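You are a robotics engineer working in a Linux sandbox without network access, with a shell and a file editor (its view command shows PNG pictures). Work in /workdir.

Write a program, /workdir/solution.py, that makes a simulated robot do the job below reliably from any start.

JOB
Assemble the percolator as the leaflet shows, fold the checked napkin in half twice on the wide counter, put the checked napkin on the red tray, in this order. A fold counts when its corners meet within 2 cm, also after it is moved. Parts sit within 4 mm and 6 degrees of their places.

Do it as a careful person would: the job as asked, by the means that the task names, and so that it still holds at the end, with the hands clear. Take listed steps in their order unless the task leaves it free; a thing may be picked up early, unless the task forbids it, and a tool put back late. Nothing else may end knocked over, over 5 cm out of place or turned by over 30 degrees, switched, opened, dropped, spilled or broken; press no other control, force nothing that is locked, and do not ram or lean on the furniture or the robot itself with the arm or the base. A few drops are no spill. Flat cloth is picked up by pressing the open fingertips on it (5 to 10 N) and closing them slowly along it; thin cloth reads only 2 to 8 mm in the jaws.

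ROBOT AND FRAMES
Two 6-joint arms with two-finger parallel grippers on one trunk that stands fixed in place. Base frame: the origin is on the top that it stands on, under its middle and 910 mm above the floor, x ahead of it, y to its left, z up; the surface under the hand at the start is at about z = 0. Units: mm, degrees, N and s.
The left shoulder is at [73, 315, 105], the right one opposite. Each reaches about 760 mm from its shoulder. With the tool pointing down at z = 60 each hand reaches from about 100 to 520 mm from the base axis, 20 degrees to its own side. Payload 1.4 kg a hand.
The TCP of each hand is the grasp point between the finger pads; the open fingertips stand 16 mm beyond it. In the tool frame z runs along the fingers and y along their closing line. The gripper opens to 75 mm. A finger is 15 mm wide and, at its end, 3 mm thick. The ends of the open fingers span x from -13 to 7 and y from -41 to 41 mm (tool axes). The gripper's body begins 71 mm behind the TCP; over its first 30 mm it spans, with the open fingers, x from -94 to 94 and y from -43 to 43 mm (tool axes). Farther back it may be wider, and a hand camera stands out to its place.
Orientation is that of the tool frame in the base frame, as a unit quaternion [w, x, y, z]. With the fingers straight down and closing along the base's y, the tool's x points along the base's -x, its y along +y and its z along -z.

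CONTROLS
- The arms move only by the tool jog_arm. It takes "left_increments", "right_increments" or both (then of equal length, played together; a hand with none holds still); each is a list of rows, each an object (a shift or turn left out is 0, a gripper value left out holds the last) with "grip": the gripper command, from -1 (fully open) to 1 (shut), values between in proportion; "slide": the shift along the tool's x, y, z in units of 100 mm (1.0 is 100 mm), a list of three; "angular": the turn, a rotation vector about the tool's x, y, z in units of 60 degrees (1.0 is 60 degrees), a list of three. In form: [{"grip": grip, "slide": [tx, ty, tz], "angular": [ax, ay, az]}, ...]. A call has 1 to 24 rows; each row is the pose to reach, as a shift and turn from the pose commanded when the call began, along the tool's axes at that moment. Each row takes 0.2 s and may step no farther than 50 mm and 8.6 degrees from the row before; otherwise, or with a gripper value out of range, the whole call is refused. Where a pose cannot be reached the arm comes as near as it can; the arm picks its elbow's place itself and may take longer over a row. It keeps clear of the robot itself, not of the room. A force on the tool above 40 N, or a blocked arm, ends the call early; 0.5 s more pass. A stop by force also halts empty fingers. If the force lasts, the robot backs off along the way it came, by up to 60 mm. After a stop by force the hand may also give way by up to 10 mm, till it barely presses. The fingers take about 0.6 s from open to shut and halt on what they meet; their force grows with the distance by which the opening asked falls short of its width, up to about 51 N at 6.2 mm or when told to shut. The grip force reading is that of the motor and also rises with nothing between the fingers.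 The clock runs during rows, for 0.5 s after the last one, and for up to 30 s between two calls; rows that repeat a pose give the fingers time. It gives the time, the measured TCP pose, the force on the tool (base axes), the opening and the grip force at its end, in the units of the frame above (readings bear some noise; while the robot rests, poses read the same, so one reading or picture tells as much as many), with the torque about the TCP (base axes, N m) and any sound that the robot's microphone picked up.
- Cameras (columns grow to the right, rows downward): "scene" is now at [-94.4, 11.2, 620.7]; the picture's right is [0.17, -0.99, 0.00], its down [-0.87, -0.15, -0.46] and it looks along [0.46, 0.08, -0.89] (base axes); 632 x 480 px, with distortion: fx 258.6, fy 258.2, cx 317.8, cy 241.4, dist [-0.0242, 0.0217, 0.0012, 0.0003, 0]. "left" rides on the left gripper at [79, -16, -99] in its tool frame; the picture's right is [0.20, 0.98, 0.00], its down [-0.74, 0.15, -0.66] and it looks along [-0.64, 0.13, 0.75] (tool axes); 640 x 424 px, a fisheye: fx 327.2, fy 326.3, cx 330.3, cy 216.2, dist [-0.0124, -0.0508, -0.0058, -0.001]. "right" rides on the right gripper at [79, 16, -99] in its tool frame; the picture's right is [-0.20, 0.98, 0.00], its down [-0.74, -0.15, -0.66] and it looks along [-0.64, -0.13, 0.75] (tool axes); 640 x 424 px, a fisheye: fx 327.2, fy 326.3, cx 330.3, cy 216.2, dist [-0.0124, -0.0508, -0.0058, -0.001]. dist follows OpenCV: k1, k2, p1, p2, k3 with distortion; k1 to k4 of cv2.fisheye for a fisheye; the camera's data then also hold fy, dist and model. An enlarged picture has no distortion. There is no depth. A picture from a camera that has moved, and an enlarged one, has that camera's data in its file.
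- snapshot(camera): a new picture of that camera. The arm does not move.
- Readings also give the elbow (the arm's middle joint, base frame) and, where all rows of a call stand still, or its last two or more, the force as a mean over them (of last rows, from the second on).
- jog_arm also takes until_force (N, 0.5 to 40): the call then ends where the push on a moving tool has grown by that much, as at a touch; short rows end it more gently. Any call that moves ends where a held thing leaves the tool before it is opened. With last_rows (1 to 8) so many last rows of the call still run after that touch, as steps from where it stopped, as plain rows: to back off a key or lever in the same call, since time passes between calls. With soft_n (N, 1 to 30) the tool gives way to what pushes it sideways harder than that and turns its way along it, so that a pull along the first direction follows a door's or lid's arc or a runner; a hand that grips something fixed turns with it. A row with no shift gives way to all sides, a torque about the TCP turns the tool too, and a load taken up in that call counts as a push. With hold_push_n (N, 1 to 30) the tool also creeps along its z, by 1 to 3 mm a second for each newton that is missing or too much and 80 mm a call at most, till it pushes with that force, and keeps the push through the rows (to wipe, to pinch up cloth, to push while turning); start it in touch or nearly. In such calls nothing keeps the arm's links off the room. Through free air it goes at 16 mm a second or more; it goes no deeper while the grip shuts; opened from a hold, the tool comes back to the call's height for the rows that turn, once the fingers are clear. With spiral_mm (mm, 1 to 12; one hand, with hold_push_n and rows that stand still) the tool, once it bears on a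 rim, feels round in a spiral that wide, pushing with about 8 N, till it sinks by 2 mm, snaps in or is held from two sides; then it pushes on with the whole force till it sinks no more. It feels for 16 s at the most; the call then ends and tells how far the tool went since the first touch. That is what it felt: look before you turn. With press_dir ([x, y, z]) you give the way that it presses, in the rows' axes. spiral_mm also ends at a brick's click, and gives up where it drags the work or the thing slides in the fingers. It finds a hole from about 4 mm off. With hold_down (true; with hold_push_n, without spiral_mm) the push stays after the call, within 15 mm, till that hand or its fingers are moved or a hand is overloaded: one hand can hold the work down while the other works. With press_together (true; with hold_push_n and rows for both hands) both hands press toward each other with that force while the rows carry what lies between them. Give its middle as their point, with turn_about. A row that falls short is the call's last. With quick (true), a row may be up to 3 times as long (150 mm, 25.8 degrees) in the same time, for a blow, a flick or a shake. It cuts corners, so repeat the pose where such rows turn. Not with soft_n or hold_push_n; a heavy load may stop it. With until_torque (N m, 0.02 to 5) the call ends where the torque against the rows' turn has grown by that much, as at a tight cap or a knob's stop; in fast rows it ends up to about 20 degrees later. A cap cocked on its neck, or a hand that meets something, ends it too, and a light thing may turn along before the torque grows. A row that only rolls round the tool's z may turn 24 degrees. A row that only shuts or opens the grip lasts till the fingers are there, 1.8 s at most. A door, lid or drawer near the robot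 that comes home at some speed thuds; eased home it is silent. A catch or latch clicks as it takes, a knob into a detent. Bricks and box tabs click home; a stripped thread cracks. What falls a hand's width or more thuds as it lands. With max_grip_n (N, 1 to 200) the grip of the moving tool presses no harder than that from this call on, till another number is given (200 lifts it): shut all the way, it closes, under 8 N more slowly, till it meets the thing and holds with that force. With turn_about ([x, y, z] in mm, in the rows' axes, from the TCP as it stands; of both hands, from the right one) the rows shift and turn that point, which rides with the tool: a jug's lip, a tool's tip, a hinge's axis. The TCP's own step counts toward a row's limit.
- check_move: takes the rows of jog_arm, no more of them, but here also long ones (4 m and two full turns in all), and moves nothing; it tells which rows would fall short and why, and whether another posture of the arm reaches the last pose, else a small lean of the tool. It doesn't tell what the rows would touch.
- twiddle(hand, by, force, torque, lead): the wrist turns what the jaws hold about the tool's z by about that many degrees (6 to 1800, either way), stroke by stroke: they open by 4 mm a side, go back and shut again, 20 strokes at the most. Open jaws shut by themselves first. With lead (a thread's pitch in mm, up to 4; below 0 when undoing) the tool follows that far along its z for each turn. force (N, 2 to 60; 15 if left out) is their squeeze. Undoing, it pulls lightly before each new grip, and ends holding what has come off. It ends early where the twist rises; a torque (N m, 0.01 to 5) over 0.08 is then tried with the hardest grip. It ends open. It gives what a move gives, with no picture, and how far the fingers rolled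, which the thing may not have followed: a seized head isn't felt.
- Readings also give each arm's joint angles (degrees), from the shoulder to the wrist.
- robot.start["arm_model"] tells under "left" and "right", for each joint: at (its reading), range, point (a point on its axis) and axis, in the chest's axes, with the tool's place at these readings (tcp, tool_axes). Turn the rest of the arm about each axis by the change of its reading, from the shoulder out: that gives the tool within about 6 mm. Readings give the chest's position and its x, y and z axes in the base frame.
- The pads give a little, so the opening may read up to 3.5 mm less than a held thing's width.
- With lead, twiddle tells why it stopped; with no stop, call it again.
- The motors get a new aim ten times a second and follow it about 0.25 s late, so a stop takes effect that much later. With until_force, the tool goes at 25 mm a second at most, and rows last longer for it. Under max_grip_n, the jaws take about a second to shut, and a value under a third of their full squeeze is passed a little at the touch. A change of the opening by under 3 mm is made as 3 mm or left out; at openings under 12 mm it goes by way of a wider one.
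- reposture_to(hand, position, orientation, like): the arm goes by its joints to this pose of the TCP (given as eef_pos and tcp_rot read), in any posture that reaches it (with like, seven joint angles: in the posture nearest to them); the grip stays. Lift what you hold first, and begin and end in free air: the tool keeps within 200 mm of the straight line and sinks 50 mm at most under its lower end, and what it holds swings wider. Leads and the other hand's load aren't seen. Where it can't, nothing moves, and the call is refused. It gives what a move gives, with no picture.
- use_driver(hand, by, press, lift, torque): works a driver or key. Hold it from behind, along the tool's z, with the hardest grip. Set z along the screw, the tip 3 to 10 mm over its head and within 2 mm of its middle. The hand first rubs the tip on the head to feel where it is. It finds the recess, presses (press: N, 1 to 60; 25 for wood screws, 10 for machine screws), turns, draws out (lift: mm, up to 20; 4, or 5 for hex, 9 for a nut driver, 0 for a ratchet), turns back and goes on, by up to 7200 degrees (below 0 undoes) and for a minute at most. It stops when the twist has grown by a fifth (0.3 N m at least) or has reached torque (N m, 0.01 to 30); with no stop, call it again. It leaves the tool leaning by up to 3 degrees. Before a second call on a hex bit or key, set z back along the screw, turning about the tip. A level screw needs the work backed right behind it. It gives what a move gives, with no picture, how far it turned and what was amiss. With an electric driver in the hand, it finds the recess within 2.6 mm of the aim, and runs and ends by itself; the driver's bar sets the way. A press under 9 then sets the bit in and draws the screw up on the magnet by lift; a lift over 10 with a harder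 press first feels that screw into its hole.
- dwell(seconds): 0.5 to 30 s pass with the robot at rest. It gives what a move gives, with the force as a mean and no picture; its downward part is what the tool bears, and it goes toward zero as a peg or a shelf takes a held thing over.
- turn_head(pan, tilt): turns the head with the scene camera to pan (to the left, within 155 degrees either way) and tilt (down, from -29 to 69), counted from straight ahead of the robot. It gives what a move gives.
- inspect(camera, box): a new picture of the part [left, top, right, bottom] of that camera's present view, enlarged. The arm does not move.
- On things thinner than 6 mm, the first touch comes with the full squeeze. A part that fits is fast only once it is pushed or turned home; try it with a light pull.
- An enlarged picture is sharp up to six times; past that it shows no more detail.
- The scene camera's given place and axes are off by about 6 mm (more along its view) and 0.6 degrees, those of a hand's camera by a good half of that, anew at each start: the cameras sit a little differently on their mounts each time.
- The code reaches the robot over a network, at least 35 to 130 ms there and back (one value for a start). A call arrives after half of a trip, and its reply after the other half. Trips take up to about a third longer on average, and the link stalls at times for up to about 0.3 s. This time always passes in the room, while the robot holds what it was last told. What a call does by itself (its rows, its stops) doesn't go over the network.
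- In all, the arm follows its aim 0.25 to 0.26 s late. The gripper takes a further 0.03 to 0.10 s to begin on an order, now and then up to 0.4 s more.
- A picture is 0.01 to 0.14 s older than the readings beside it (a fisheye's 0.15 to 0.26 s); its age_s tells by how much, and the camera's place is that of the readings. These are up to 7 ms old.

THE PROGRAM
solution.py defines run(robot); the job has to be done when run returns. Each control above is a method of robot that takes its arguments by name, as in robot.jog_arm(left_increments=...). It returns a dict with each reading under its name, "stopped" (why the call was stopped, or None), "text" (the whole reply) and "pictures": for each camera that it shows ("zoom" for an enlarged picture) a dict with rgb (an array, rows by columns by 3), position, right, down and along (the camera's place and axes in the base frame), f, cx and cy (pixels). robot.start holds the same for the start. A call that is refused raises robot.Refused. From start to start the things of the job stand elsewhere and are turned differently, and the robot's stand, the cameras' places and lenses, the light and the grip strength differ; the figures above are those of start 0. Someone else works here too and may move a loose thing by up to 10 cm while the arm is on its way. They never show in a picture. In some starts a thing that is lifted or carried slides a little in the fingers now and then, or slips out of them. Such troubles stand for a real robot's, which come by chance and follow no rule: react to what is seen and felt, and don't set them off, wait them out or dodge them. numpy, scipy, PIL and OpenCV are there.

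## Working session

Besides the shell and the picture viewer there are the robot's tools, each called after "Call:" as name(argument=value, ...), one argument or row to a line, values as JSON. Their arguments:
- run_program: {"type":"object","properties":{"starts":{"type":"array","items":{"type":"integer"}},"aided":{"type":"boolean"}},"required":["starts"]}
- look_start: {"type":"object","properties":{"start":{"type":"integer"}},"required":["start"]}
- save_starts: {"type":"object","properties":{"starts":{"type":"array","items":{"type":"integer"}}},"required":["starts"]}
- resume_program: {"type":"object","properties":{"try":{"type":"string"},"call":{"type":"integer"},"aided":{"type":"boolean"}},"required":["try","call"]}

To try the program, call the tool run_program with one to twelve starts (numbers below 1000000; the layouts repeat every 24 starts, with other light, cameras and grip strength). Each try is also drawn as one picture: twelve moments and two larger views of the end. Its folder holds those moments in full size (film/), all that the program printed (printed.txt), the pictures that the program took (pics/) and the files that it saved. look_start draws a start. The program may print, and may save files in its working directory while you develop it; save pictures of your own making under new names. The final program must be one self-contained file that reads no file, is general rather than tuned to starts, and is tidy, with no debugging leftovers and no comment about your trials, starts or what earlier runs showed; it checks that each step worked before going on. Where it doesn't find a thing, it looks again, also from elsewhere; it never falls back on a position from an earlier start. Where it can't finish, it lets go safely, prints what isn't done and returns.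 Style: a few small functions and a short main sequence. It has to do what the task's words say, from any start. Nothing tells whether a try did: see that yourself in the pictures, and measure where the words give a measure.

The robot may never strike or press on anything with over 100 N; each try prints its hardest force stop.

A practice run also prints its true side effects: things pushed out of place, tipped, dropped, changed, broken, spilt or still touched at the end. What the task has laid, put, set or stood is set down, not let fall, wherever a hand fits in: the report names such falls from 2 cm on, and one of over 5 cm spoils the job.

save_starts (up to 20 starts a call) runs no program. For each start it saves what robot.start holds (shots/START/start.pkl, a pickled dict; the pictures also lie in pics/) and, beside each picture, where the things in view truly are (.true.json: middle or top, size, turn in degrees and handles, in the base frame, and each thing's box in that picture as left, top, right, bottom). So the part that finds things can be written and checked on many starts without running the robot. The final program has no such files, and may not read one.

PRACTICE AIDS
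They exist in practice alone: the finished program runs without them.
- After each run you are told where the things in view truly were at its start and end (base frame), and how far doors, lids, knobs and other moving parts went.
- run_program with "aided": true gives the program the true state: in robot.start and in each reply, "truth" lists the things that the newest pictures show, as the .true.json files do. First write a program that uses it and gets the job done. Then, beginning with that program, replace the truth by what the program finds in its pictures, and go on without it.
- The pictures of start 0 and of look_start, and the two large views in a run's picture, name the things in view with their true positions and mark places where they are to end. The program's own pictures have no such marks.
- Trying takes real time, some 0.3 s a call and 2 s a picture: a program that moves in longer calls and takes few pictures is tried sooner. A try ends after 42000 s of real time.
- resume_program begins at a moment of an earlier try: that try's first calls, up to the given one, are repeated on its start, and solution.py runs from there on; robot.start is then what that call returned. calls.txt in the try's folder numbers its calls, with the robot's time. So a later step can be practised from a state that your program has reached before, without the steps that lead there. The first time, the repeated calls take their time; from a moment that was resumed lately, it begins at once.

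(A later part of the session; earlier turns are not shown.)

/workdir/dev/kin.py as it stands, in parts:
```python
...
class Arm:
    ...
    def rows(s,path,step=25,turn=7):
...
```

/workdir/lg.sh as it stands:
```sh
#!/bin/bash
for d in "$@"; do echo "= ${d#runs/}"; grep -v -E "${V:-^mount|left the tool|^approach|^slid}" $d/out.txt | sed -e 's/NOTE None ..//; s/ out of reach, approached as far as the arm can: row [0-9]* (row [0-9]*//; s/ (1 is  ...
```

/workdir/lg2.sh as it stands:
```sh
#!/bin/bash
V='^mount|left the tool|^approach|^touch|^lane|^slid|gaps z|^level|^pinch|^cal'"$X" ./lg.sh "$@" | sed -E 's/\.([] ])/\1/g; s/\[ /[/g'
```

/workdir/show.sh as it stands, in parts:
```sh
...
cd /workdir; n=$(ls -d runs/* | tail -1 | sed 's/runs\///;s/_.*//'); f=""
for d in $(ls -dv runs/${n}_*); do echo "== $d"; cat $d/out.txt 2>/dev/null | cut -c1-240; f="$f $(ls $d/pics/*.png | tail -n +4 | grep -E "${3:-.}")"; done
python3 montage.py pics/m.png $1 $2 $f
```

Call:
run_program(
  starts=[1,2,7,14,20,113],
  aided=true,
)

```text
start 1: the program ran to its end; ended at 389 s after 308 calls; force stops 0; side effects: none; picture: runs/131_start1/film.png
truly, at the start (base frame, mm): percolator middle [271.0, 50.0, 58.0], turned -2.0 degrees; pump stem middle [380.0, 369.0, 56.0], turned 3.0 degrees; coil spring middle [319.0, 310.0, 12.0], turned 3.0 degrees; coffee strainer middle [254.0, 368.0, 22.0], turned 3.0 degrees; spreader disc middle [261.0, 237.0, 10.0], turned 3.0 degrees; percolator lid middle [385.0, 251.0, 24.0], turned 3.0 degrees; checked napkin middle [390.0, -229.0, 0.0], its own corners [[187.0, -82.0, 1.0], [245.0, -421.0, 1.0], [583.0, -370.0, 1.0], [525.0, -31.0, 1.0]], 100% lying open; wide counter top [400.0, 20.0, 0.0], turned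 -90.0 degrees; red tray top [324.0, 306.0, 4.0], turned 3.0 degrees; red tray middle [324.0, 306.0, 6.0], turned 3.0 degrees; microwave door middle [481.0, -543.0, 144.0], turned to 0.0 degrees (shut 0.0, open 100.0); microwave time dial middle [236.0, -518.0, 149.0], turned to 0.0 degrees (shut 0.0, open 330.0); microwave stop button middle [258.0, -527.0, 47.0], slid to -0.0 (shut 0.0, open 2.0); microwave start button middle [214.0, -527.0, 47.0], slid to -0.0 (shut 0.0, open 2.0); percolator leaflet middle [699.0, 154.0, 133.0], turned -96.0 degrees; splint basket middle [630.0, 630.0, 43.0], turned -180.0 degrees
truly, at the end (base frame, mm): percolator middle [271.0, 50.0, 58.0], turned -2.0 degrees; pump stem middle [380.0, 369.0, 56.0], turned 3.0 degrees; coil spring middle [319.0, 310.0, 12.0], turned 3.0 degrees; coffee strainer middle [254.0, 368.0, 22.0], turned 3.0 degrees; spreader disc middle [261.0, 237.0, 10.0], turned 3.0 degrees; percolator lid middle [385.0, 251.0, 24.0], turned 3.0 degrees; checked napkin middle [306.0, -208.0, 2.0], its own corners [[487.0, -246.0, 1.0], [164.0, -321.0, 1.0], [155.0, -324.0, 2.0], [471.0, -243.0, 11.0]], 52% lying open; wide counter top [400.0, 20.0, 0.0], turned -90.0 degrees; red tray top [324.0, 306.0, 4.0], turned 3.0 degrees; microwave door middle [481.0, -543.0, 144.0], turned to 0.0 degrees (shut 0.0, open 100.0); microwave stop button middle [258.0, -527.0, 47.0], slid to -0.0 (shut 0.0, open 2.0); percolator leaflet middle [699.0, 154.0, 133.0], turned -96.0 degrees; microwave time dial middle [236.0, -518.0, 149.0], turned to 0.0 degrees (shut 0.0, open 330.0); microwave start button middle [214.0, -527.0, 47.0], slid to -0.0 (shut 0.0, open 2.0); red tray middle [324.0, 306.0, 6.0], turned 3.0 degrees
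truly, parts that move: microwave door turns from 0 (shut) to 100 (open) degrees: 0 at the start, 0 to 0 on the way, 0 at the end; microwave time dial turns from 0 (shut) to 330 (open) degrees: 0 at the start, 0 to 0 on the way, 0 at the end; microwave stop button slides from 0 (shut) to 2 (open) mm: -0 at the start, -0 to -0 on the way, -0 at the end; microwave start button slides from 0 (shut) to 2 (open) mm: -0 at the start, -0 to -0 on the way, -0 at the end; microwave turntable turns from 0 (shut) to 90 (open) degrees: 0 at the start, 0 to 0 on the way, 0 at the end; toaster cancel button slides from 0 (shut) to 2 (open) mm: -0 at the start, -0 to -0 on the way, -0 at the end; toaster browning dial turns from 0 (shut) to 250 (open) degrees: 100 at the start, 100 to 100 on the way, 100 at the end; toaster lever slides from 0 (shut) to 76 (open) mm: -0 at the start, -0 to -0 on the way, -0 at the end

start 2: the program ran to its end; ended at 206 s after 153 calls; force stops 0; side effects: gingham napkin is still touched; picture: runs/131_start2/film.png
truly, at the start (base frame, mm): percolator middle [431.0, 58.0, 58.0], turned 157.0 degrees; pump stem middle [255.0, 235.0, 56.0], turned 179.0 degrees; coil spring middle [320.0, 289.0, 12.0], turned 179.0 degrees; coffee strainer middle [381.0, 226.0, 22.0], turned 179.0 degrees; spreader disc middle [383.0, 358.0, 10.0], turned 179.0 degrees; percolator lid middle [259.0, 353.0, 24.0], turned 179.0 degrees; checked napkin middle [412.0, -269.0, 0.0], its own corners [[240.0, -87.0, 1.0], [234.0, -430.0, 1.0], [575.0, -442.0, 1.0], [582.0, -100.0, 1.0]], 100% lying open; wide counter top [400.0, 20.0, 0.0], turned -90.0 degrees; red tray top [316.0, 294.0, 4.0], turned 179.0 degrees; red tray middle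 [316.0, 294.0, 6.0], turned 179.0 degrees; microwave door middle [481.0, -543.0, 144.0], turned to 0.0 degrees (shut 0.0, open 100.0); microwave time dial middle [236.0, -518.0, 149.0], turned to 0.0 degrees (shut 0.0, open 330.0); microwave stop button middle [258.0, -527.0, 47.0], slid to -0.0 (shut 0.0, open 2.0); microwave start button middle [214.0, -527.0, 47.0], slid to -0.0 (shut 0.0, open 2.0); percolator leaflet middle [741.0, 104.0, 133.0], turned -89.0 degrees; splint basket middle [630.0, 630.0, 43.0], turned -180.0 degrees
truly, at the end (base frame, mm): percolator middle [431.0, 58.0, 58.0], turned 157.0 degrees; pump stem middle [255.0, 235.0, 56.0], turned 179.0 degrees; spreader disc middle [383.0, 358.0, 10.0], turned 179.0 degrees; percolator lid middle [259.0, 353.0, 24.0], turned 179.0 degrees; checked napkin middle [273.0, -260.0, 2.0], its own corners [[467.0, -270.0, 1.0], [151.0, -392.0, 1.0], [145.0, -393.0, 2.0], [458.0, -276.0, 2.0]], 51% lying open; wide counter top [400.0, 20.0, 0.0], turned -90.0 degrees; microwave time dial middle [236.0, -518.0, 149.0], turned to 0.0 degrees (shut 0.0, open 330.0); microwave door middle [481.0, -543.0, 144.0], turned to 0.0 degrees (shut 0.0, open 100.0); microwave stop button middle [258.0, -527.0, 47.0], slid to -0.0 (shut 0.0, open 2.0); percolator leaflet middle [741.0, 104.0, 133.0], turned -89.0 degrees; microwave start button middle [214.0, -527.0, 47.0], slid to -0.0 (shut 0.0, open 2.0); red tray middle [316.0, 294.0, 6.0], turned 179.0 degrees
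truly, parts that move: microwave door turns from 0 (shut) to 100 (open) degrees: 0 at the start, 0 to 0 on the way, 0 at the end; microwave time dial turns from 0 (shut) to 330 (open) degrees: 0 at the start, 0 to 0 on the way, 0 at the end; microwave stop button slides from 0 (shut) to 2 (open) mm: -0 at the start, -0 to -0 on the way, -0 at the end; microwave start button slides from 0 (shut) to 2 (open) mm: -0 at the start, -0 to -0 on the way, -0 at the end; microwave turntable turns from 0 (shut) to 90 (open) degrees: 0 at the start, 0 to 0 on the way, 0 at the end; toaster cancel button slides from 0 (shut) to 2 (open) mm: -0 at the start, -0 to -0 on the way, -0 at the end; toaster browning dial turns from 0 (shut) to 250 (open) degrees: 100 at the start, 100 to 100 on the way, 100 at the end

start 7: the program ran to its end; ended at 349 s after 280 calls; force stops 0; side effects: gingham napkin is still touched; picture: runs/131_start7/film.png
truly, at the start (base frame, mm): percolator middle [326.0, 106.0, 58.0], turned -173.0 degrees; pump stem middle [414.0, 278.0, 56.0], turned -81.0 degrees; coil spring middle [348.0, 333.0, 12.0], turned -81.0 degrees; coffee strainer middle [400.0, 404.0, 22.0], turned -81.0 degrees; spreader disc middle [270.0, 384.0, 10.0], turned -81.0 degrees; percolator lid middle [297.0, 262.0, 24.0], turned -81.0 degrees; checked napkin middle [375.0, -177.0, 0.0], its own corners [[173.0, -30.0, 1.0], [229.0, -368.0, 1.0], [568.0, -318.0, 1.0], [511.0, 20.0, 1.0]], 100% lying open; wide counter top [400.0, 70.0, 0.0], turned -90.0 degrees; red tray top [345.0, 328.0, 4.0], turned -81.0 degrees; red tray middle [345.0, 328.0, 6.0], turned -81.0 degrees; microwave door middle [481.0, -493.0, 144.0], turned to 0.0 degrees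 (shut 0.0, open 100.0); microwave time dial middle [236.0, -468.0, 149.0], turned to 0.0 degrees (shut 0.0, open 330.0); microwave stop button middle [258.0, -477.0, 47.0], slid to -0.0 (shut 0.0, open 2.0); percolator leaflet middle [659.0, 262.0, 133.0], turned -88.0 degrees; microwave start button middle [214.0, -477.0, 47.0], slid to -0.0 (shut 0.0, open 2.0); microwave turntable middle [472.0, -663.0, 49.0], turned to 0.0 degrees (shut 0.0, open 90.0)
truly, at the end (base frame, mm): percolator middle [326.0, 106.0, 58.0], turned -173.0 degrees; pump stem middle [414.0, 278.0, 56.0], turned -81.0 degrees; coil spring middle [348.0, 333.0, 12.0], turned -81.0 degrees; coffee strainer middle [400.0, 404.0, 22.0], turned -81.0 degrees; spreader disc middle [270.0, 384.0, 10.0], turned -81.0 degrees; checked napkin middle [280.0, -163.0, 23.0], its own corners [[394.0, -206.0, 123.0], [129.0, -254.0, 1.0], [121.0, -251.0, 2.0], [394.0, -204.0, 113.0]], 44% lying open; wide counter top [400.0, 70.0, 0.0], turned -90.0 degrees; red tray top [345.0, 328.0, 4.0], turned -81.0 degrees; microwave door middle [481.0, -493.0, 144.0], turned to 0.0 degrees (shut 0.0, open 100.0); microwave time dial middle [236.0, -468.0, 149.0], turned to 0.0 degrees (shut 0.0, open 330.0); percolator leaflet middle [659.0, 262.0, 133.0], turned -88.0 degrees; red tray middle [345.0, 328.0, 6.0], turned -81.0 degrees
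truly, parts that move: microwave door turns from 0 (shut) to 100 (open) degrees: 0 at the start, 0 to 0 on the way, 0 at the end; microwave time dial turns from 0 (shut) to 330 (open) degrees: 0 at the start, 0 to 0 on the way, 0 at the end; microwave stop button slides from 0 (shut) to 2 (open) mm: -0 at the start, -0 to -0 on the way, -0 at the end; microwave start button slides from 0 (shut) to 2 (open) mm: -0 at the start, -0 to -0 on the way, -0 at the end; microwave turntable turns from 0 (shut) to 90 (open) degrees: 0 at the start, 0 to 0 on the way, 0 at the end; toaster cancel button slides from 0 (shut) to 2 (open) mm: -0 at the start, -0 to -0 on the way, -0 at the end; toaster browning dial turns from 0 (shut) to 250 (open) degrees: 100 at the start, 100 to 100 on the way, 100 at the end

start 14: the program ran to its end; ended at 324 s after 233 calls; force stops 0; side effects: gingham napkin is still touched; picture: runs/131_start14/film.png
truly, at the start (base frame, mm): percolator middle [438.0, 12.0, 58.0], turned 94.0 degrees; pump stem middle [498.0, 330.0, 56.0], turned 14.0 degrees; coil spring middle [449.0, 260.0, 12.0], turned 14.0 degrees; coffee strainer middle [374.0, 305.0, 22.0], turned 14.0 degrees; spreader disc middle [406.0, 177.0, 10.0], turned 14.0 degrees; percolator lid middle [524.0, 215.0, 24.0], turned 14.0 degrees; checked napkin middle [421.0, -301.0, 0.0], its own corners [[258.0, -111.0, 1.0], [235.0, -453.0, 1.0], [575.0, -483.0, 1.0], [599.0, -141.0, 1.0]], 100% lying open; wide counter top [400.0, -30.0, 0.0], turned -90.0 degrees; red tray top [454.0, 257.0, 4.0], turned 14.0 degrees; red tray middle [454.0, 257.0, 6.0], turned 14.0 degrees; microwave door middle [481.0, -593.0, 144.0], turned to 0.0 degrees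 (shut 0.0, open 100.0); microwave time dial middle [236.0, -568.0, 149.0], turned to 0.0 degrees (shut 0.0, open 330.0); microwave stop button middle [258.0, -577.0, 47.0], slid to -0.0 (shut 0.0, open 2.0); microwave start button middle [214.0, -577.0, 47.0], slid to -0.0 (shut 0.0, open 2.0); splint basket middle [630.0, 580.0, 43.0], turned -180.0 degrees; percolator leaflet middle [737.0, -13.0, 133.0], turned -90.0 degrees
truly, at the end (base frame, mm): percolator middle [438.0, 12.0, 58.0], turned 94.0 degrees; pump stem middle [498.0, 330.0, 56.0], turned 14.0 degrees; spreader disc middle [406.0, 177.0, 10.0], turned 14.0 degrees; checked napkin middle [303.0, -250.0, 2.0], its own corners [[481.0, -244.0, 3.0], [193.0, -396.0, 1.0], [194.0, -401.0, 2.0], [467.0, -243.0, 2.0]], 51% lying open; wide counter top [400.0, -30.0, 0.0], turned -90.0 degrees; percolator leaflet middle [737.0, -13.0, 133.0], turned -90.0 degrees; microwave door middle [481.0, -593.0, 144.0], turned to 0.0 degrees (shut 0.0, open 100.0); red tray middle [454.0, 257.0, 6.0], turned 14.0 degrees; microwave stop button middle [258.0, -577.0, 47.0], slid to -0.0 (shut 0.0, open 2.0); microwave time dial middle [236.0, -568.0, 149.0], turned to 0.0 degrees (shut 0.0, open 330.0); microwave start button middle [214.0, -577.0, 47.0], slid to -0.0 (shut 0.0, open 2.0); back bar stool seat middle [873.0, -218.0, -181.0], turned to 0.0 degrees (shut -90.0, open 90.0)
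truly, parts that move: microwave door turns from 0 (shut) to 100 (open) degrees: 0 at the start, 0 to 0 on the way, 0 at the end; microwave time dial turns from 0 (shut) to 330 (open) degrees: 0 at the start, 0 to 0 on the way, 0 at the end; microwave stop button slides from 0 (shut) to 2 (open) mm: -0 at the start, -0 to -0 on the way, -0 at the end; microwave start button slides from 0 (shut) to 2 (open) mm: -0 at the start, -0 to -0 on the way, -0 at the end; microwave turntable turns from 0 (shut) to 90 (open) degrees: 0 at the start, 0 to 0 on the way, 0 at the end; toaster cancel button slides from 0 (shut) to 2 (open) mm: -0 at the start, -0 to -0 on the way, -0 at the end; toaster browning dial turns from 0 (shut) to 250 (open) degrees: 100 at the start, 100 to 100 on the way, 100 at the end; back bar stool seat turns from -90 (shut) to 90 (open) degrees: 0 at the start, 0 to 0 on the way, 0 at the end

start 20: the program ran to its end; ended at 301 s after 237 calls; force stops 0; side effects: none; picture: runs/131_start20/film.png
truly, at the start (base frame, mm): percolator middle [371.0, 115.0, 58.0], turned -5.0 degrees; pump stem middle [443.0, 285.0, 56.0], turned -95.0 degrees; coil spring middle [392.0, 354.0, 12.0], turned -95.0 degrees; coffee strainer middle [459.0, 410.0, 22.0], turned -95.0 degrees; spreader disc middle [328.0, 421.0, 10.0], turned -95.0 degrees; percolator lid middle [325.0, 297.0, 24.0], turned -95.0 degrees; checked napkin middle [362.0, -205.0, 0.0], its own corners [[216.0, -2.0, 1.0], [164.0, -341.0, 1.0], [500.0, -399.0, 1.0], [553.0, -60.0, 1.0]], 100% lying open; wide counter top [400.0, 70.0, 0.0], turned -90.0 degrees; red tray top [388.0, 350.0, 4.0], turned -95.0 degrees; red tray middle [388.0, 350.0, 6.0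], turned -95.0 degrees; microwave door middle [481.0, -493.0, 144.0], turned to 0.0 degrees (shut 0.0, open 100.0); microwave time dial middle [236.0, -468.0, 149.0], turned to 0.0 degrees (shut 0.0, open 330.0); microwave stop button middle [258.0, -477.0, 47.0], slid to -0.0 (shut 0.0, open 2.0); microwave start button middle [214.0, -477.0, 47.0], slid to -0.0 (shut 0.0, open 2.0); percolator leaflet middle [692.0, 249.0, 133.0], turned -83.0 degrees; microwave turntable middle [472.0, -663.0, 49.0], turned to 0.0 degrees (shut 0.0, open 90.0)
truly, at the end (base frame, mm): percolator middle [371.0, 115.0, 58.0], turned -5.0 degrees; pump stem middle [443.0, 285.0, 56.0], turned -95.0 degrees; coil spring middle [392.0, 354.0, 12.0], turned -95.0 degrees; coffee strainer middle [459.0, 410.0, 22.0], turned -95.0 degrees; spreader disc middle [328.0, 421.0, 10.0], turned -95.0 degrees; percolator lid middle [325.0, 297.0, 24.0], turned -95.0 degrees; checked napkin middle [359.0, -125.0, 6.0], its own corners [[299.0, -205.0, 11.0], [297.0, -199.0, 1.0], [291.0, -201.0, 2.0], [287.0, -198.0, 10.0]], 27% lying open; wide counter top [400.0, 70.0, 0.0], turned -90.0 degrees; red tray top [388.0, 350.0, 4.0], turned -95.0 degrees; microwave time dial middle [236.0, -468.0, 149.0], turned to 0.0 degrees (shut 0.0, open 330.0); microwave door middle [481.0, -493.0, 144.0], turned to 0.0 degrees (shut 0.0, open 100.0); microwave stop button middle [258.0, -477.0, 47.0], slid to -0.0 (shut 0.0, open 2.0); glass dish middle [425.0, -678.0, 296.0], turned 180.0 degrees; microwave start button middle [214.0, -477.0, 47.0], slid to -0.0 (shut 0.0, open 2.0); red tray middle [388.0, 350.0, 6.0], turned -95.0 degrees
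truly, parts that move: microwave door turns from 0 (shut) to 100 (open) degrees: 0 at the start, 0 to 0 on the way, 0 at the end; microwave time dial turns from 0 (shut) to 330 (open) degrees: 0 at the start, 0 to 0 on the way, 0 at the end; microwave stop button slides from 0 (shut) to 2 (open) mm: -0 at the start, -0 to -0 on the way, -0 at the end; microwave start button slides from 0 (shut) to 2 (open) mm: -0 at the start, -0 to -0 on the way, -0 at the end; microwave turntable turns from 0 (shut) to 90 (open) degrees: 0 at the start, 0 to 0 on the way, 0 at the end; toaster cancel button slides from 0 (shut) to 2 (open) mm: -0 at the start, -0 to -0 on the way, -0 at the end; toaster browning dial turns from 0 (shut) to 250 (open) degrees: 100 at the start, 100 to 100 on the way, 100 at the end

start 113: the program ran to its end; ended at 151 s after 101 calls; force stops 0; side effects: none; picture: runs/131_start113/film.png
truly, at the start (base frame, mm): percolator middle [354.0, 130.0, 58.0], turned -171.0 degrees; pump stem middle [406.0, 272.0, 56.0], turned -91.0 degrees; coil spring middle [351.0, 337.0, 12.0], turned -91.0 degrees; coffee strainer middle [414.0, 398.0, 22.0], turned -91.0 degrees; spreader disc middle [282.0, 400.0, 10.0], turned -91.0 degrees; percolator lid middle [288.0, 276.0, 24.0], turned -91.0 degrees; checked napkin middle [415.0, -180.0, 0.0], its own corners [[209.0, -39.0, 1.0], [275.0, -375.0, 1.0], [612.0, -316.0, 1.0], [545.0, 21.0, 1.0]], 100% lying open; wide counter top [400.0, 70.0, 0.0], turned -90.0 degrees; red tray top [347.0, 333.0, 4.0], turned -91.0 degrees; red tray middle [347.0, 333.0, 6.0], turned -91.0 degrees; microwave door middle [481.0, -493.0, 144.0], turned to 0.0 degrees (shut 0.0, open 100.0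); microwave time dial middle [236.0, -468.0, 149.0], turned to 0.0 degrees (shut 0.0, open 330.0); microwave stop button middle [258.0, -477.0, 47.0], slid to -0.0 (shut 0.0, open 2.0); microwave start button middle [214.0, -477.0, 47.0], slid to -0.0 (shut 0.0, open 2.0); percolator leaflet middle [708.0, 161.0, 133.0], turned -84.0 degrees; microwave turntable middle [472.0, -663.0, 49.0], turned to 0.0 degrees (shut 0.0, open 90.0)
truly, at the end (base frame, mm): percolator middle [354.0, 130.0, 58.0], turned -171.0 degrees; pump stem middle [406.0, 272.0, 56.0], turned -91.0 degrees; coil spring middle [351.0, 337.0, 12.0], turned -91.0 degrees; coffee strainer middle [414.0, 398.0, 22.0], turned -91.0 degrees; spreader disc middle [282.0, 400.0, 10.0], turned -91.0 degrees; percolator lid middle [288.0, 276.0, 24.0], turned -91.0 degrees; checked napkin middle [336.0, -152.0, 2.0], its own corners [[426.0, 24.0, 1.0], [412.0, -320.0, 1.0], [405.0, -329.0, 2.0], [423.0, 14.0, 2.0]], 53% lying open; wide counter top [400.0, 70.0, 0.0], turned -90.0 degrees; red tray top [347.0, 333.0, 4.0], turned -91.0 degrees; microwave time dial middle [236.0, -468.0, 149.0], turned to 0.0 degrees (shut 0.0, open 330.0); microwave door middle [481.0, -493.0, 144.0], turned to 0.0 degrees (shut 0.0, open 100.0); microwave stop button middle [258.0, -477.0, 47.0], slid to -0.0 (shut 0.0, open 2.0); red tray middle [347.0, 333.0, 6.0], turned -91.0 degrees; microwave start button middle [214.0, -477.0, 47.0], slid to -0.0 (shut 0.0, open 2.0); glass dish middle [425.0, -678.0, 296.0], turned 180.0 degrees
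truly, parts that move: microwave door turns from 0 (shut) to 100 (open) degrees: 0 at the start, 0 to 0 on the way, 0 at the end; microwave time dial turns from 0 (shut) to 330 (open) degrees: 0 at the start, 0 to 0 on the way, 0 at the end; microwave stop button slides from 0 (shut) to 2 (open) mm: -0 at the start, -0 to -0 on the way, -0 at the end; microwave start button slides from 0 (shut) to 2 (open) mm: -0 at the start, -0 to -0 on the way, -0 at the end; microwave turntable turns from 0 (shut) to 90 (open) degrees: 0 at the start, 0 to 0 on the way, 0 at the end; toaster cancel button slides from 0 (shut) to 2 (open) mm: -0 at the start, -0 to -0 on the way, -0 at the end; toaster browning dial turns from 0 (shut) to 250 (open) degrees: 100 at the start, 100 to 100 on the way, 100 at the end
```

```bash
cd /workdir; X='|^trk' ./lg2.sh runs/131*
```

```text
= 131_start1
arr 387 -235 8 -20 > 406 -294 7 18
arr 408 -293 8 18 > 406 -294 7 18
stances [20 -1 0] [-15 -1 0] 21.30
look [339 -243] 3 [157 345] gaps 19 14 [[-3,-14],[8,-17]] z 17 # 92
arr 339 -243 93 -17 > 295 -210 8 19
look [296 -206] 4 [346 161] gaps 20 14 [[-14,3],[-17,-11]] z 17 # 148
arr 296 -206 4 -201 > 295 -210 8 19
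look [297 -215] 8 [343 166] gaps 20 15 [[-15,2],[-17,-11]] z 17 # 175
arr 297 -215 8 -202 > 295 -210 8 19
look [296 -211] 10 [344 158] gaps 19 15 [[-15,3],[-17,-9]] z 17 # 202
arr 296 -211 10 18 > 295 -210 8 19
scrape [7, -6, -1, 3, (-5, 20, 2)] 2.00 8 [[1,-49,48],[12,-2,6]]
scrape [6, -7, 0, 6, (-4, 24, 2)] 1.60 19 [[4,-34,48],[11,-3,-2]]
scrape [7, -7, 0, 8, (-4, 26, 2)] 2.00 23 [[3,-31,50],[7,-2,1]]
scrape [8, -6, -1, 4, (-4, 17, 2)] 2.00 6 [[4,-50,43],[5,-2,6]]
FAILED the fingers do not catch the corner
= 131_start113
arr 415 -175 11 7 > 414 -220 10 19
arr 412 -218 13 19 > 414 -220 10 19
stances [5 -1 0] [-5 -1 0] 19.21
look [338 -148] 2 [173 355] gaps 10 11 [[-7,-9],[-3,-10]] z 17 # 101
arr 338 -148 92 -142 > 295 -140 0 21
FAILED there is no room for the hand
= 131_start14
arr 421 -306 -5 -199 > 380 -320 4 16
arr 378 -324 7 15 > 380 -320 4 16
stances [20 -1 0] [-20 -1 0] 14.49
left hand: the arm can't take that pose from this posture; short by 12.0 mm and 1.0 degrees)"]
look [340 -285] 2 [161 348] gaps 14 11 [[-5,-10],[5,-13]] z 17 # 103
arr 340 -285 92 -43 > 280 -260 24 -18
look [285 -261] 25 [343 156] gaps 14 11 [[-10,5],[-13,-5]] z 18 # 145
arr 285 -261 25 -20 > 280 -260 24 -18
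scrape [9, -6, 2, 3, (-2, 18, 1)] 0.50 9 [[-6,-52,54],[4,-44,54]]
scrape [6, -6, 2, 8, (-2, 25, 4)] 1.80 15 [[-10,-41,30],[4,-3,17]]
scrape [9, -6, 2, 7, (-1, 19, 2)] 2.30 18 [[-5,-49,44],[-6,-15,24]]
FAILED the napkin is not where it was seen
= 131_start2
arr 414 -266 -2 -27 > 333 -265 -1 17
arr 328 -268 -2 17 > 333 -265 -1 17
stances [15 -1 0] [-25 -1 0] 15.59
look [346 -240] 5 [159 343] gaps 10 6 [[-2,-6],[1,-10]] z 17 # 104
arr 346 -240 95 -27 > 280 -260 24 -8
look [285 -261] 22 [329 157] gaps 11 6 [[-6,1],[-11,-2]] z 22 # 143
arr 285 -261 22 -12 > 280 -260 24 -8
left hand: the arm can't take that pose from this posture; short by 6.0 mm and 1.0 degrees)"]
FAILED the napkin is not where it was seen
= 131_start20
arr 349 -189 -10 5 > 329 -204 0 17
arr 326 -209 -1 11 > 329 -204 0 17
stances [10 -1 0] [-25 -1 0] 10.36
look [344 -171] 4 [158 342] gaps 7 6 [[2,-6],[-2,-7]] z 17 # 94
arr 344 -171 94 -30 > 295 -120 0 21
look [290 -116] 2 [338 164] gaps 8 6 [[-6,-2],[-8,-1]] z 17 # 149
arr 290 -116 2 14 > 295 -120 0 21
scrape [5, -7, -3, 8, (-6, 25, 2)] 1.70 49 [[-9,-2,12],[-3,-3,15]]
up [[56,49,112],[56,45,107],[334,2,0],[340,0,1]] [54 48 106] [13 165 0] [12 131 5] # 185
clamp 1.90
held [[53,47,112],[53,43,107],[324,12,0],[330,11,1]] [51 47 106] [28 105 14] # 192
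down [[173,18,25],[169,14,21],[176,10,0],[182,8,1]] [165 13 15] # 232
look [357 -113] -6 [169 165] gaps 12 13 14 6 13 9 [[6,-4],[3,2],[-2,-1],[-7,2]] z 34 # 236
= 131_start7
arr 386 -161 9 -20 > 346 -220 8 18
arr 348 -218 9 16 > 346 -220 8 18
stances [5 -1 0] [-15 -1 0] 16.31
look [342 -175] 2 [161 337] gaps 9 9 [[-5,-8],[0,-9]] z 17 # 124
arr 342 -175 92 -19 > 295 -150 0 22
look [294 -139] 11 [334 163] gaps 10 10 [[-9,5],[-10,-1]] z 17 # 181
arr 294 -139 11 4 > 295 -150 0 22
look [296 -152] -3 [338 161] gaps 10 10 [[-9,5],[-10,-1]] z 17 # 203
arr 296 -152 -3 -200 > 295 -150 0 22
look [296 -148] 1 [338 162] gaps 10 10 [[-9,5],[-10,-2]] z 17 # 223
arr 296 -148 1 21 > 295 -150 0 22
scrape [6, -7, -2, 8, (-6, 25, 2)] 1.50 13 [[-1,-37,39],[2,0,14]]
scrape [5, -6, -2, 6, (-6, 24, 3)] 2.50 46 [[-2,-1,-3],[2,0,5]]
FAILED the napkin is not where it was seen
```

```bash
cd /workdir; grep -h "^scrape" runs/1[0-2]*/out.txt /dev/null | wc -l; for d in runs/09[6-9]* runs/1[0-2]*; do grep "^scrape" $d/out.txt | sed "s|^scrape|${d#runs/}|" | tr -d ' ' | cut -c1-90; done | head -50
```

```text
73
098_start101[6,-3,11,-6,32]1.50
098_start101[5,-4,6,-7,31]2.20
098_start113[5,-4,4,-6,26]1.80
098_start113[5,-4,7,-6,24]1.80
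098_start90[5,-4,3,-6,25]1.60
098_start90[5,-5,7,-6,27]2.20
098_start99[5,-3,10,-5,33]1.90
098_start99[4,-7,4,-7,11]0.00
100_start101[7,-3,10,-4,28]1.70-48[[7,-11,11],[13,-10,5]]
100_start101[0,-6,3,-8,31]1.50-35
100_start113[5,-3,4,-5,24]1.80-44[[-8,2,15],[2,2,9]]
100_start113[4,-4,4,-6,28]1.80-50
100_start90[5,-3,4,-4,20]1.90-48[[7,-2,14],[17,-2,16]]
100_start90[4,-4,3,-6,27]1.90-42
100_start99[5,-3,10,-4,29]2.30-53[[3,7,9],[11,8,4]]
100_start99[5,-4,3,-6,23]0.00-23
103_start1[6,-3,11,-4,28]1.6019[[-13,-39,51],[-4,2,16]]
103_start1[7,-2,6,-3,19]2.0050[[-6,2,6],[-1,3,13]]
103_start1[5,-4,3,-5,22]2.0045
103_start113[7,-3,4,-5,23]1.0024[[-2,-28,59],[3,1,11]]
103_start113[4,-3,8,-4,23]2.1045[[0,-1,17],[4,1,-8]]
103_start113[5,-2,3,-5,31]1.8048
103_start14[7,-2,11,-3,26]1.6052[[-7,2,13],[-2,2,10]]
103_start14[4,-4,3,-7,32]1.6044
103_start2[6,-2,11,-4,27]1.6020[[-2,-36,53],[6,4,3]]
103_start2[8,-2,6,-3,20]2.0039[[7,3,7],[15,4,-10]]
103_start2[1,-6,4,-6,18]2.0037
103_start23[7,-2,8,-3,28]0.0020[[-2,-39,52],[-21,-42,54]]
103_start23[8,-2,6,-4,23]1.5038[[21,0,5],[3,0,0]]
103_start23[5,-3,3,-5,21]1.9047
103_start7[6,-2,10,-4,30]1.7051[[19,1,11],[25,2,6]]
103_start7[6,-2,3,-5,40]0.0017
103_start7[6,-3,4,-4,28]1.5029
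104_start0[7,-2,7,-2,20]1.603[[-34,-73,50],[12,-15,14]]
104_start2[6,-2,7,-2,18]0.4011[[4,-44,55],[13,3,10]]
104_start2[6,-2,9,-2,20]2.0036[[3,1,9],[14,2,4]]
104_start2[2,-7,4,-6,2]0.006
104_start2[4,-7,5,-5,2]0.00-2
104_start2[5,-5,4,-4,9]0.00-10
104_start2[2,-3,6,-4,17]0.00-1
104_start23[7,-1,4,-3,22]1.5050[[-51,-46,56],[4,1,0]]
104_start23[6,-3,4,-5,28]1.5030
104_start7[5,-2,8,-3,22]1.5049[[19,-1,14],[30,-1,8]]
104_start7[4,-3,3,-5,26]0.8031
104_start7[5,-2,6,-5,34]1.9035
104_start8[7,-2,6,-2,18]1.6060[[6,7,11],[-37,-3,3]]
104_start8[3,-6,3,-7,13]1.6041
105_start2[5,-2,7,-3,19]1.6050[[-2,3,17],[7,3,12]]
105_start2[4,-3,12,-6,41]1.6043
106_start7[5,-2,8,-3,21]1.7051[[18,1,12],[23,2,7]]
```

```bash
cd /workdir && cat tags.py; python3 tags.py "b c b:1 c:1 b:2 c:2" 320 runs/131_start1 runs/131_start14 runs/131_start7 runs/131_start20
```

```text
import cv2,numpy as np,sys,glob
# tags.py "a b c:0 c:1" size dirs
tags=sys.argv[1].split(); S=int(sys.argv[2]); rows=[]
def g(im): return (255*(im/max(np.percentile(im,99),1)).clip(0,1)**.75).astype(np.uint8)
for d in sys.argv[3:]:
    ims=[]
    for t in tags:
        t,_,i=t.partition(':')
        try: im=cv2.imread(sorted(glob.glob(f'{d}/s*_{t}.jpg'))[int(i or -1)])
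        except: im=np.zeros((480,632,3),np.uint8)
        im=im[60:400,130:498] if t=='look' else im[60:440,110:522] if im.shape[0]==480 else im[:,90:550]
        ims.append(cv2.resize(g(im),(S,S*12//13),interpolation=cv2.INTER_AREA))
    r=np.hstack(ims); cv2.putText(r,d[5:],(2,14),0,.5,(0,255,255),1)
    n=-(-len(tags)*S//1950); k=-(-len(tags)//n); r=np.hstack([r,np.zeros((r.shape[0],(k*n-len(tags))*S,3),np.uint8)]); rows+=np.split(r,n,1)
cv2.imwrite('pics/m.png',np.vstack(rows))
```

View /workdir/pics/m.png

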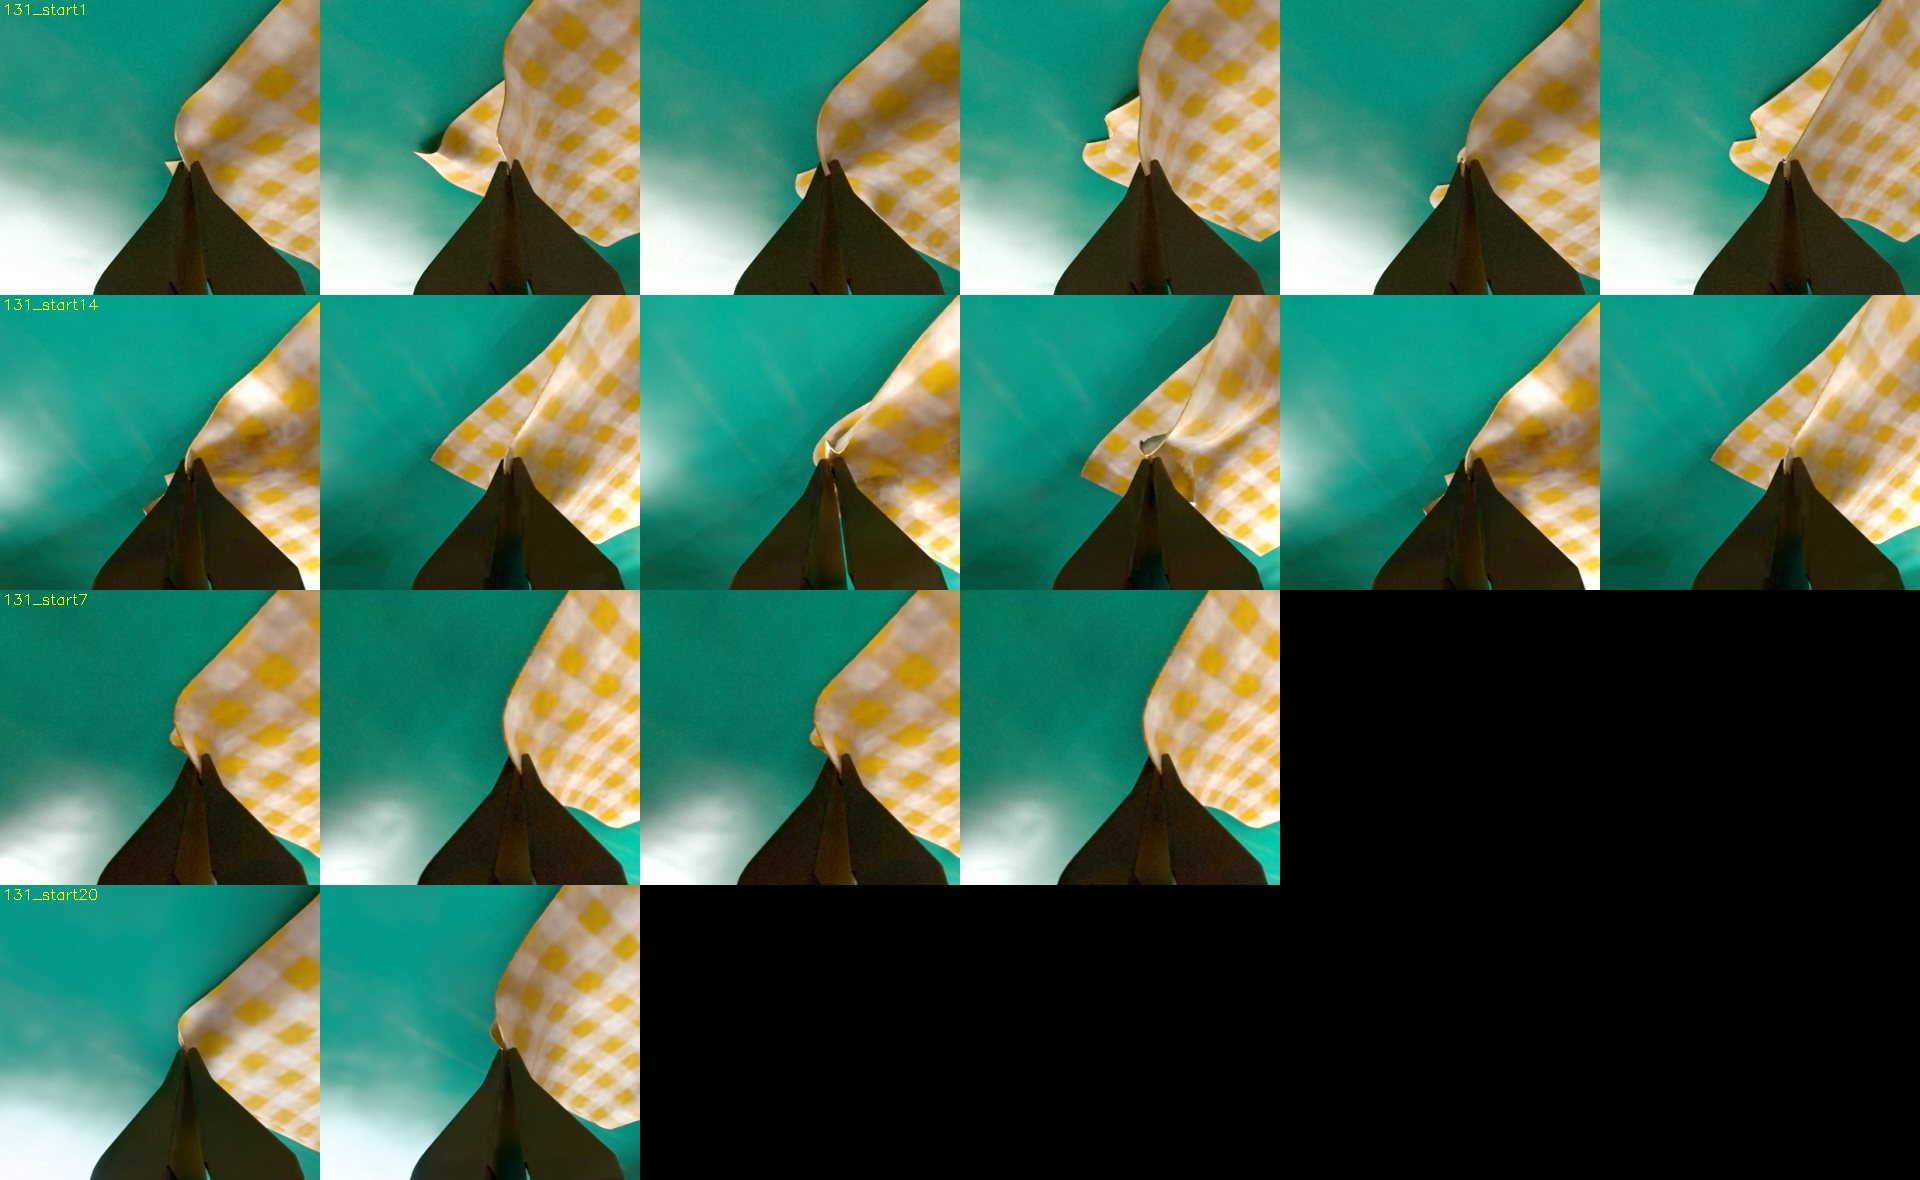

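```bash
cd /workdir && cat > last.py <<'E'
import cv2,numpy as np,sys,glob
# last.py n size dirs : the last n pictures that the program took
n,S=int(sys.argv[1]),int(sys.argv[2]); rows=[]
for d in sys.argv[3:]:
    ims=[]
    for f in sorted(glob.glob(d+'/pics/*.png'))[-n:]+sorted(glob.glob(d+'/film/*'))[-1:]:
        im=cv2.resize(cv2.imread(f),(S,S*2//3),interpolation=cv2.INTER_AREA); cv2.putText(im,f[5:],(2,14),0,.5,(0,255,255),1); ims.append(im)
    rows.append(np.hstack(ims))
cv2.imwrite('pics/m.png',np.vstack(rows))
E
python3 last.py 2 560 runs/131_start2 runs/131_start7 runs/131_start14; tail -5 runs/131_start2/out.txt | cut -c1-200; ls runs/131_start2/film
```

```text
look [ 285. -261.] 22 [329. 157.] gaps 11 6 [[-6,1],[-11,-2]] z 22 # 143
arr 285 -261 22 -12 > 280 -260 24 -8
NOTE None ["left hand out of reach, approached as far as the arm can: row 14 (row 14: the arm can't take that pose from this posture; short by 6.0 mm and 1.0 degrees)"]
touch left -0.38
FAILED the napkin is not where it was seen
00_0s.png
01_18s.png
02_37s.png
03_54s.png
04_65s.png
05_87s.png
06_98s.png
07_117s.png
08_138s.png
09_164s.png
10_182s.png
11_206s.png
```

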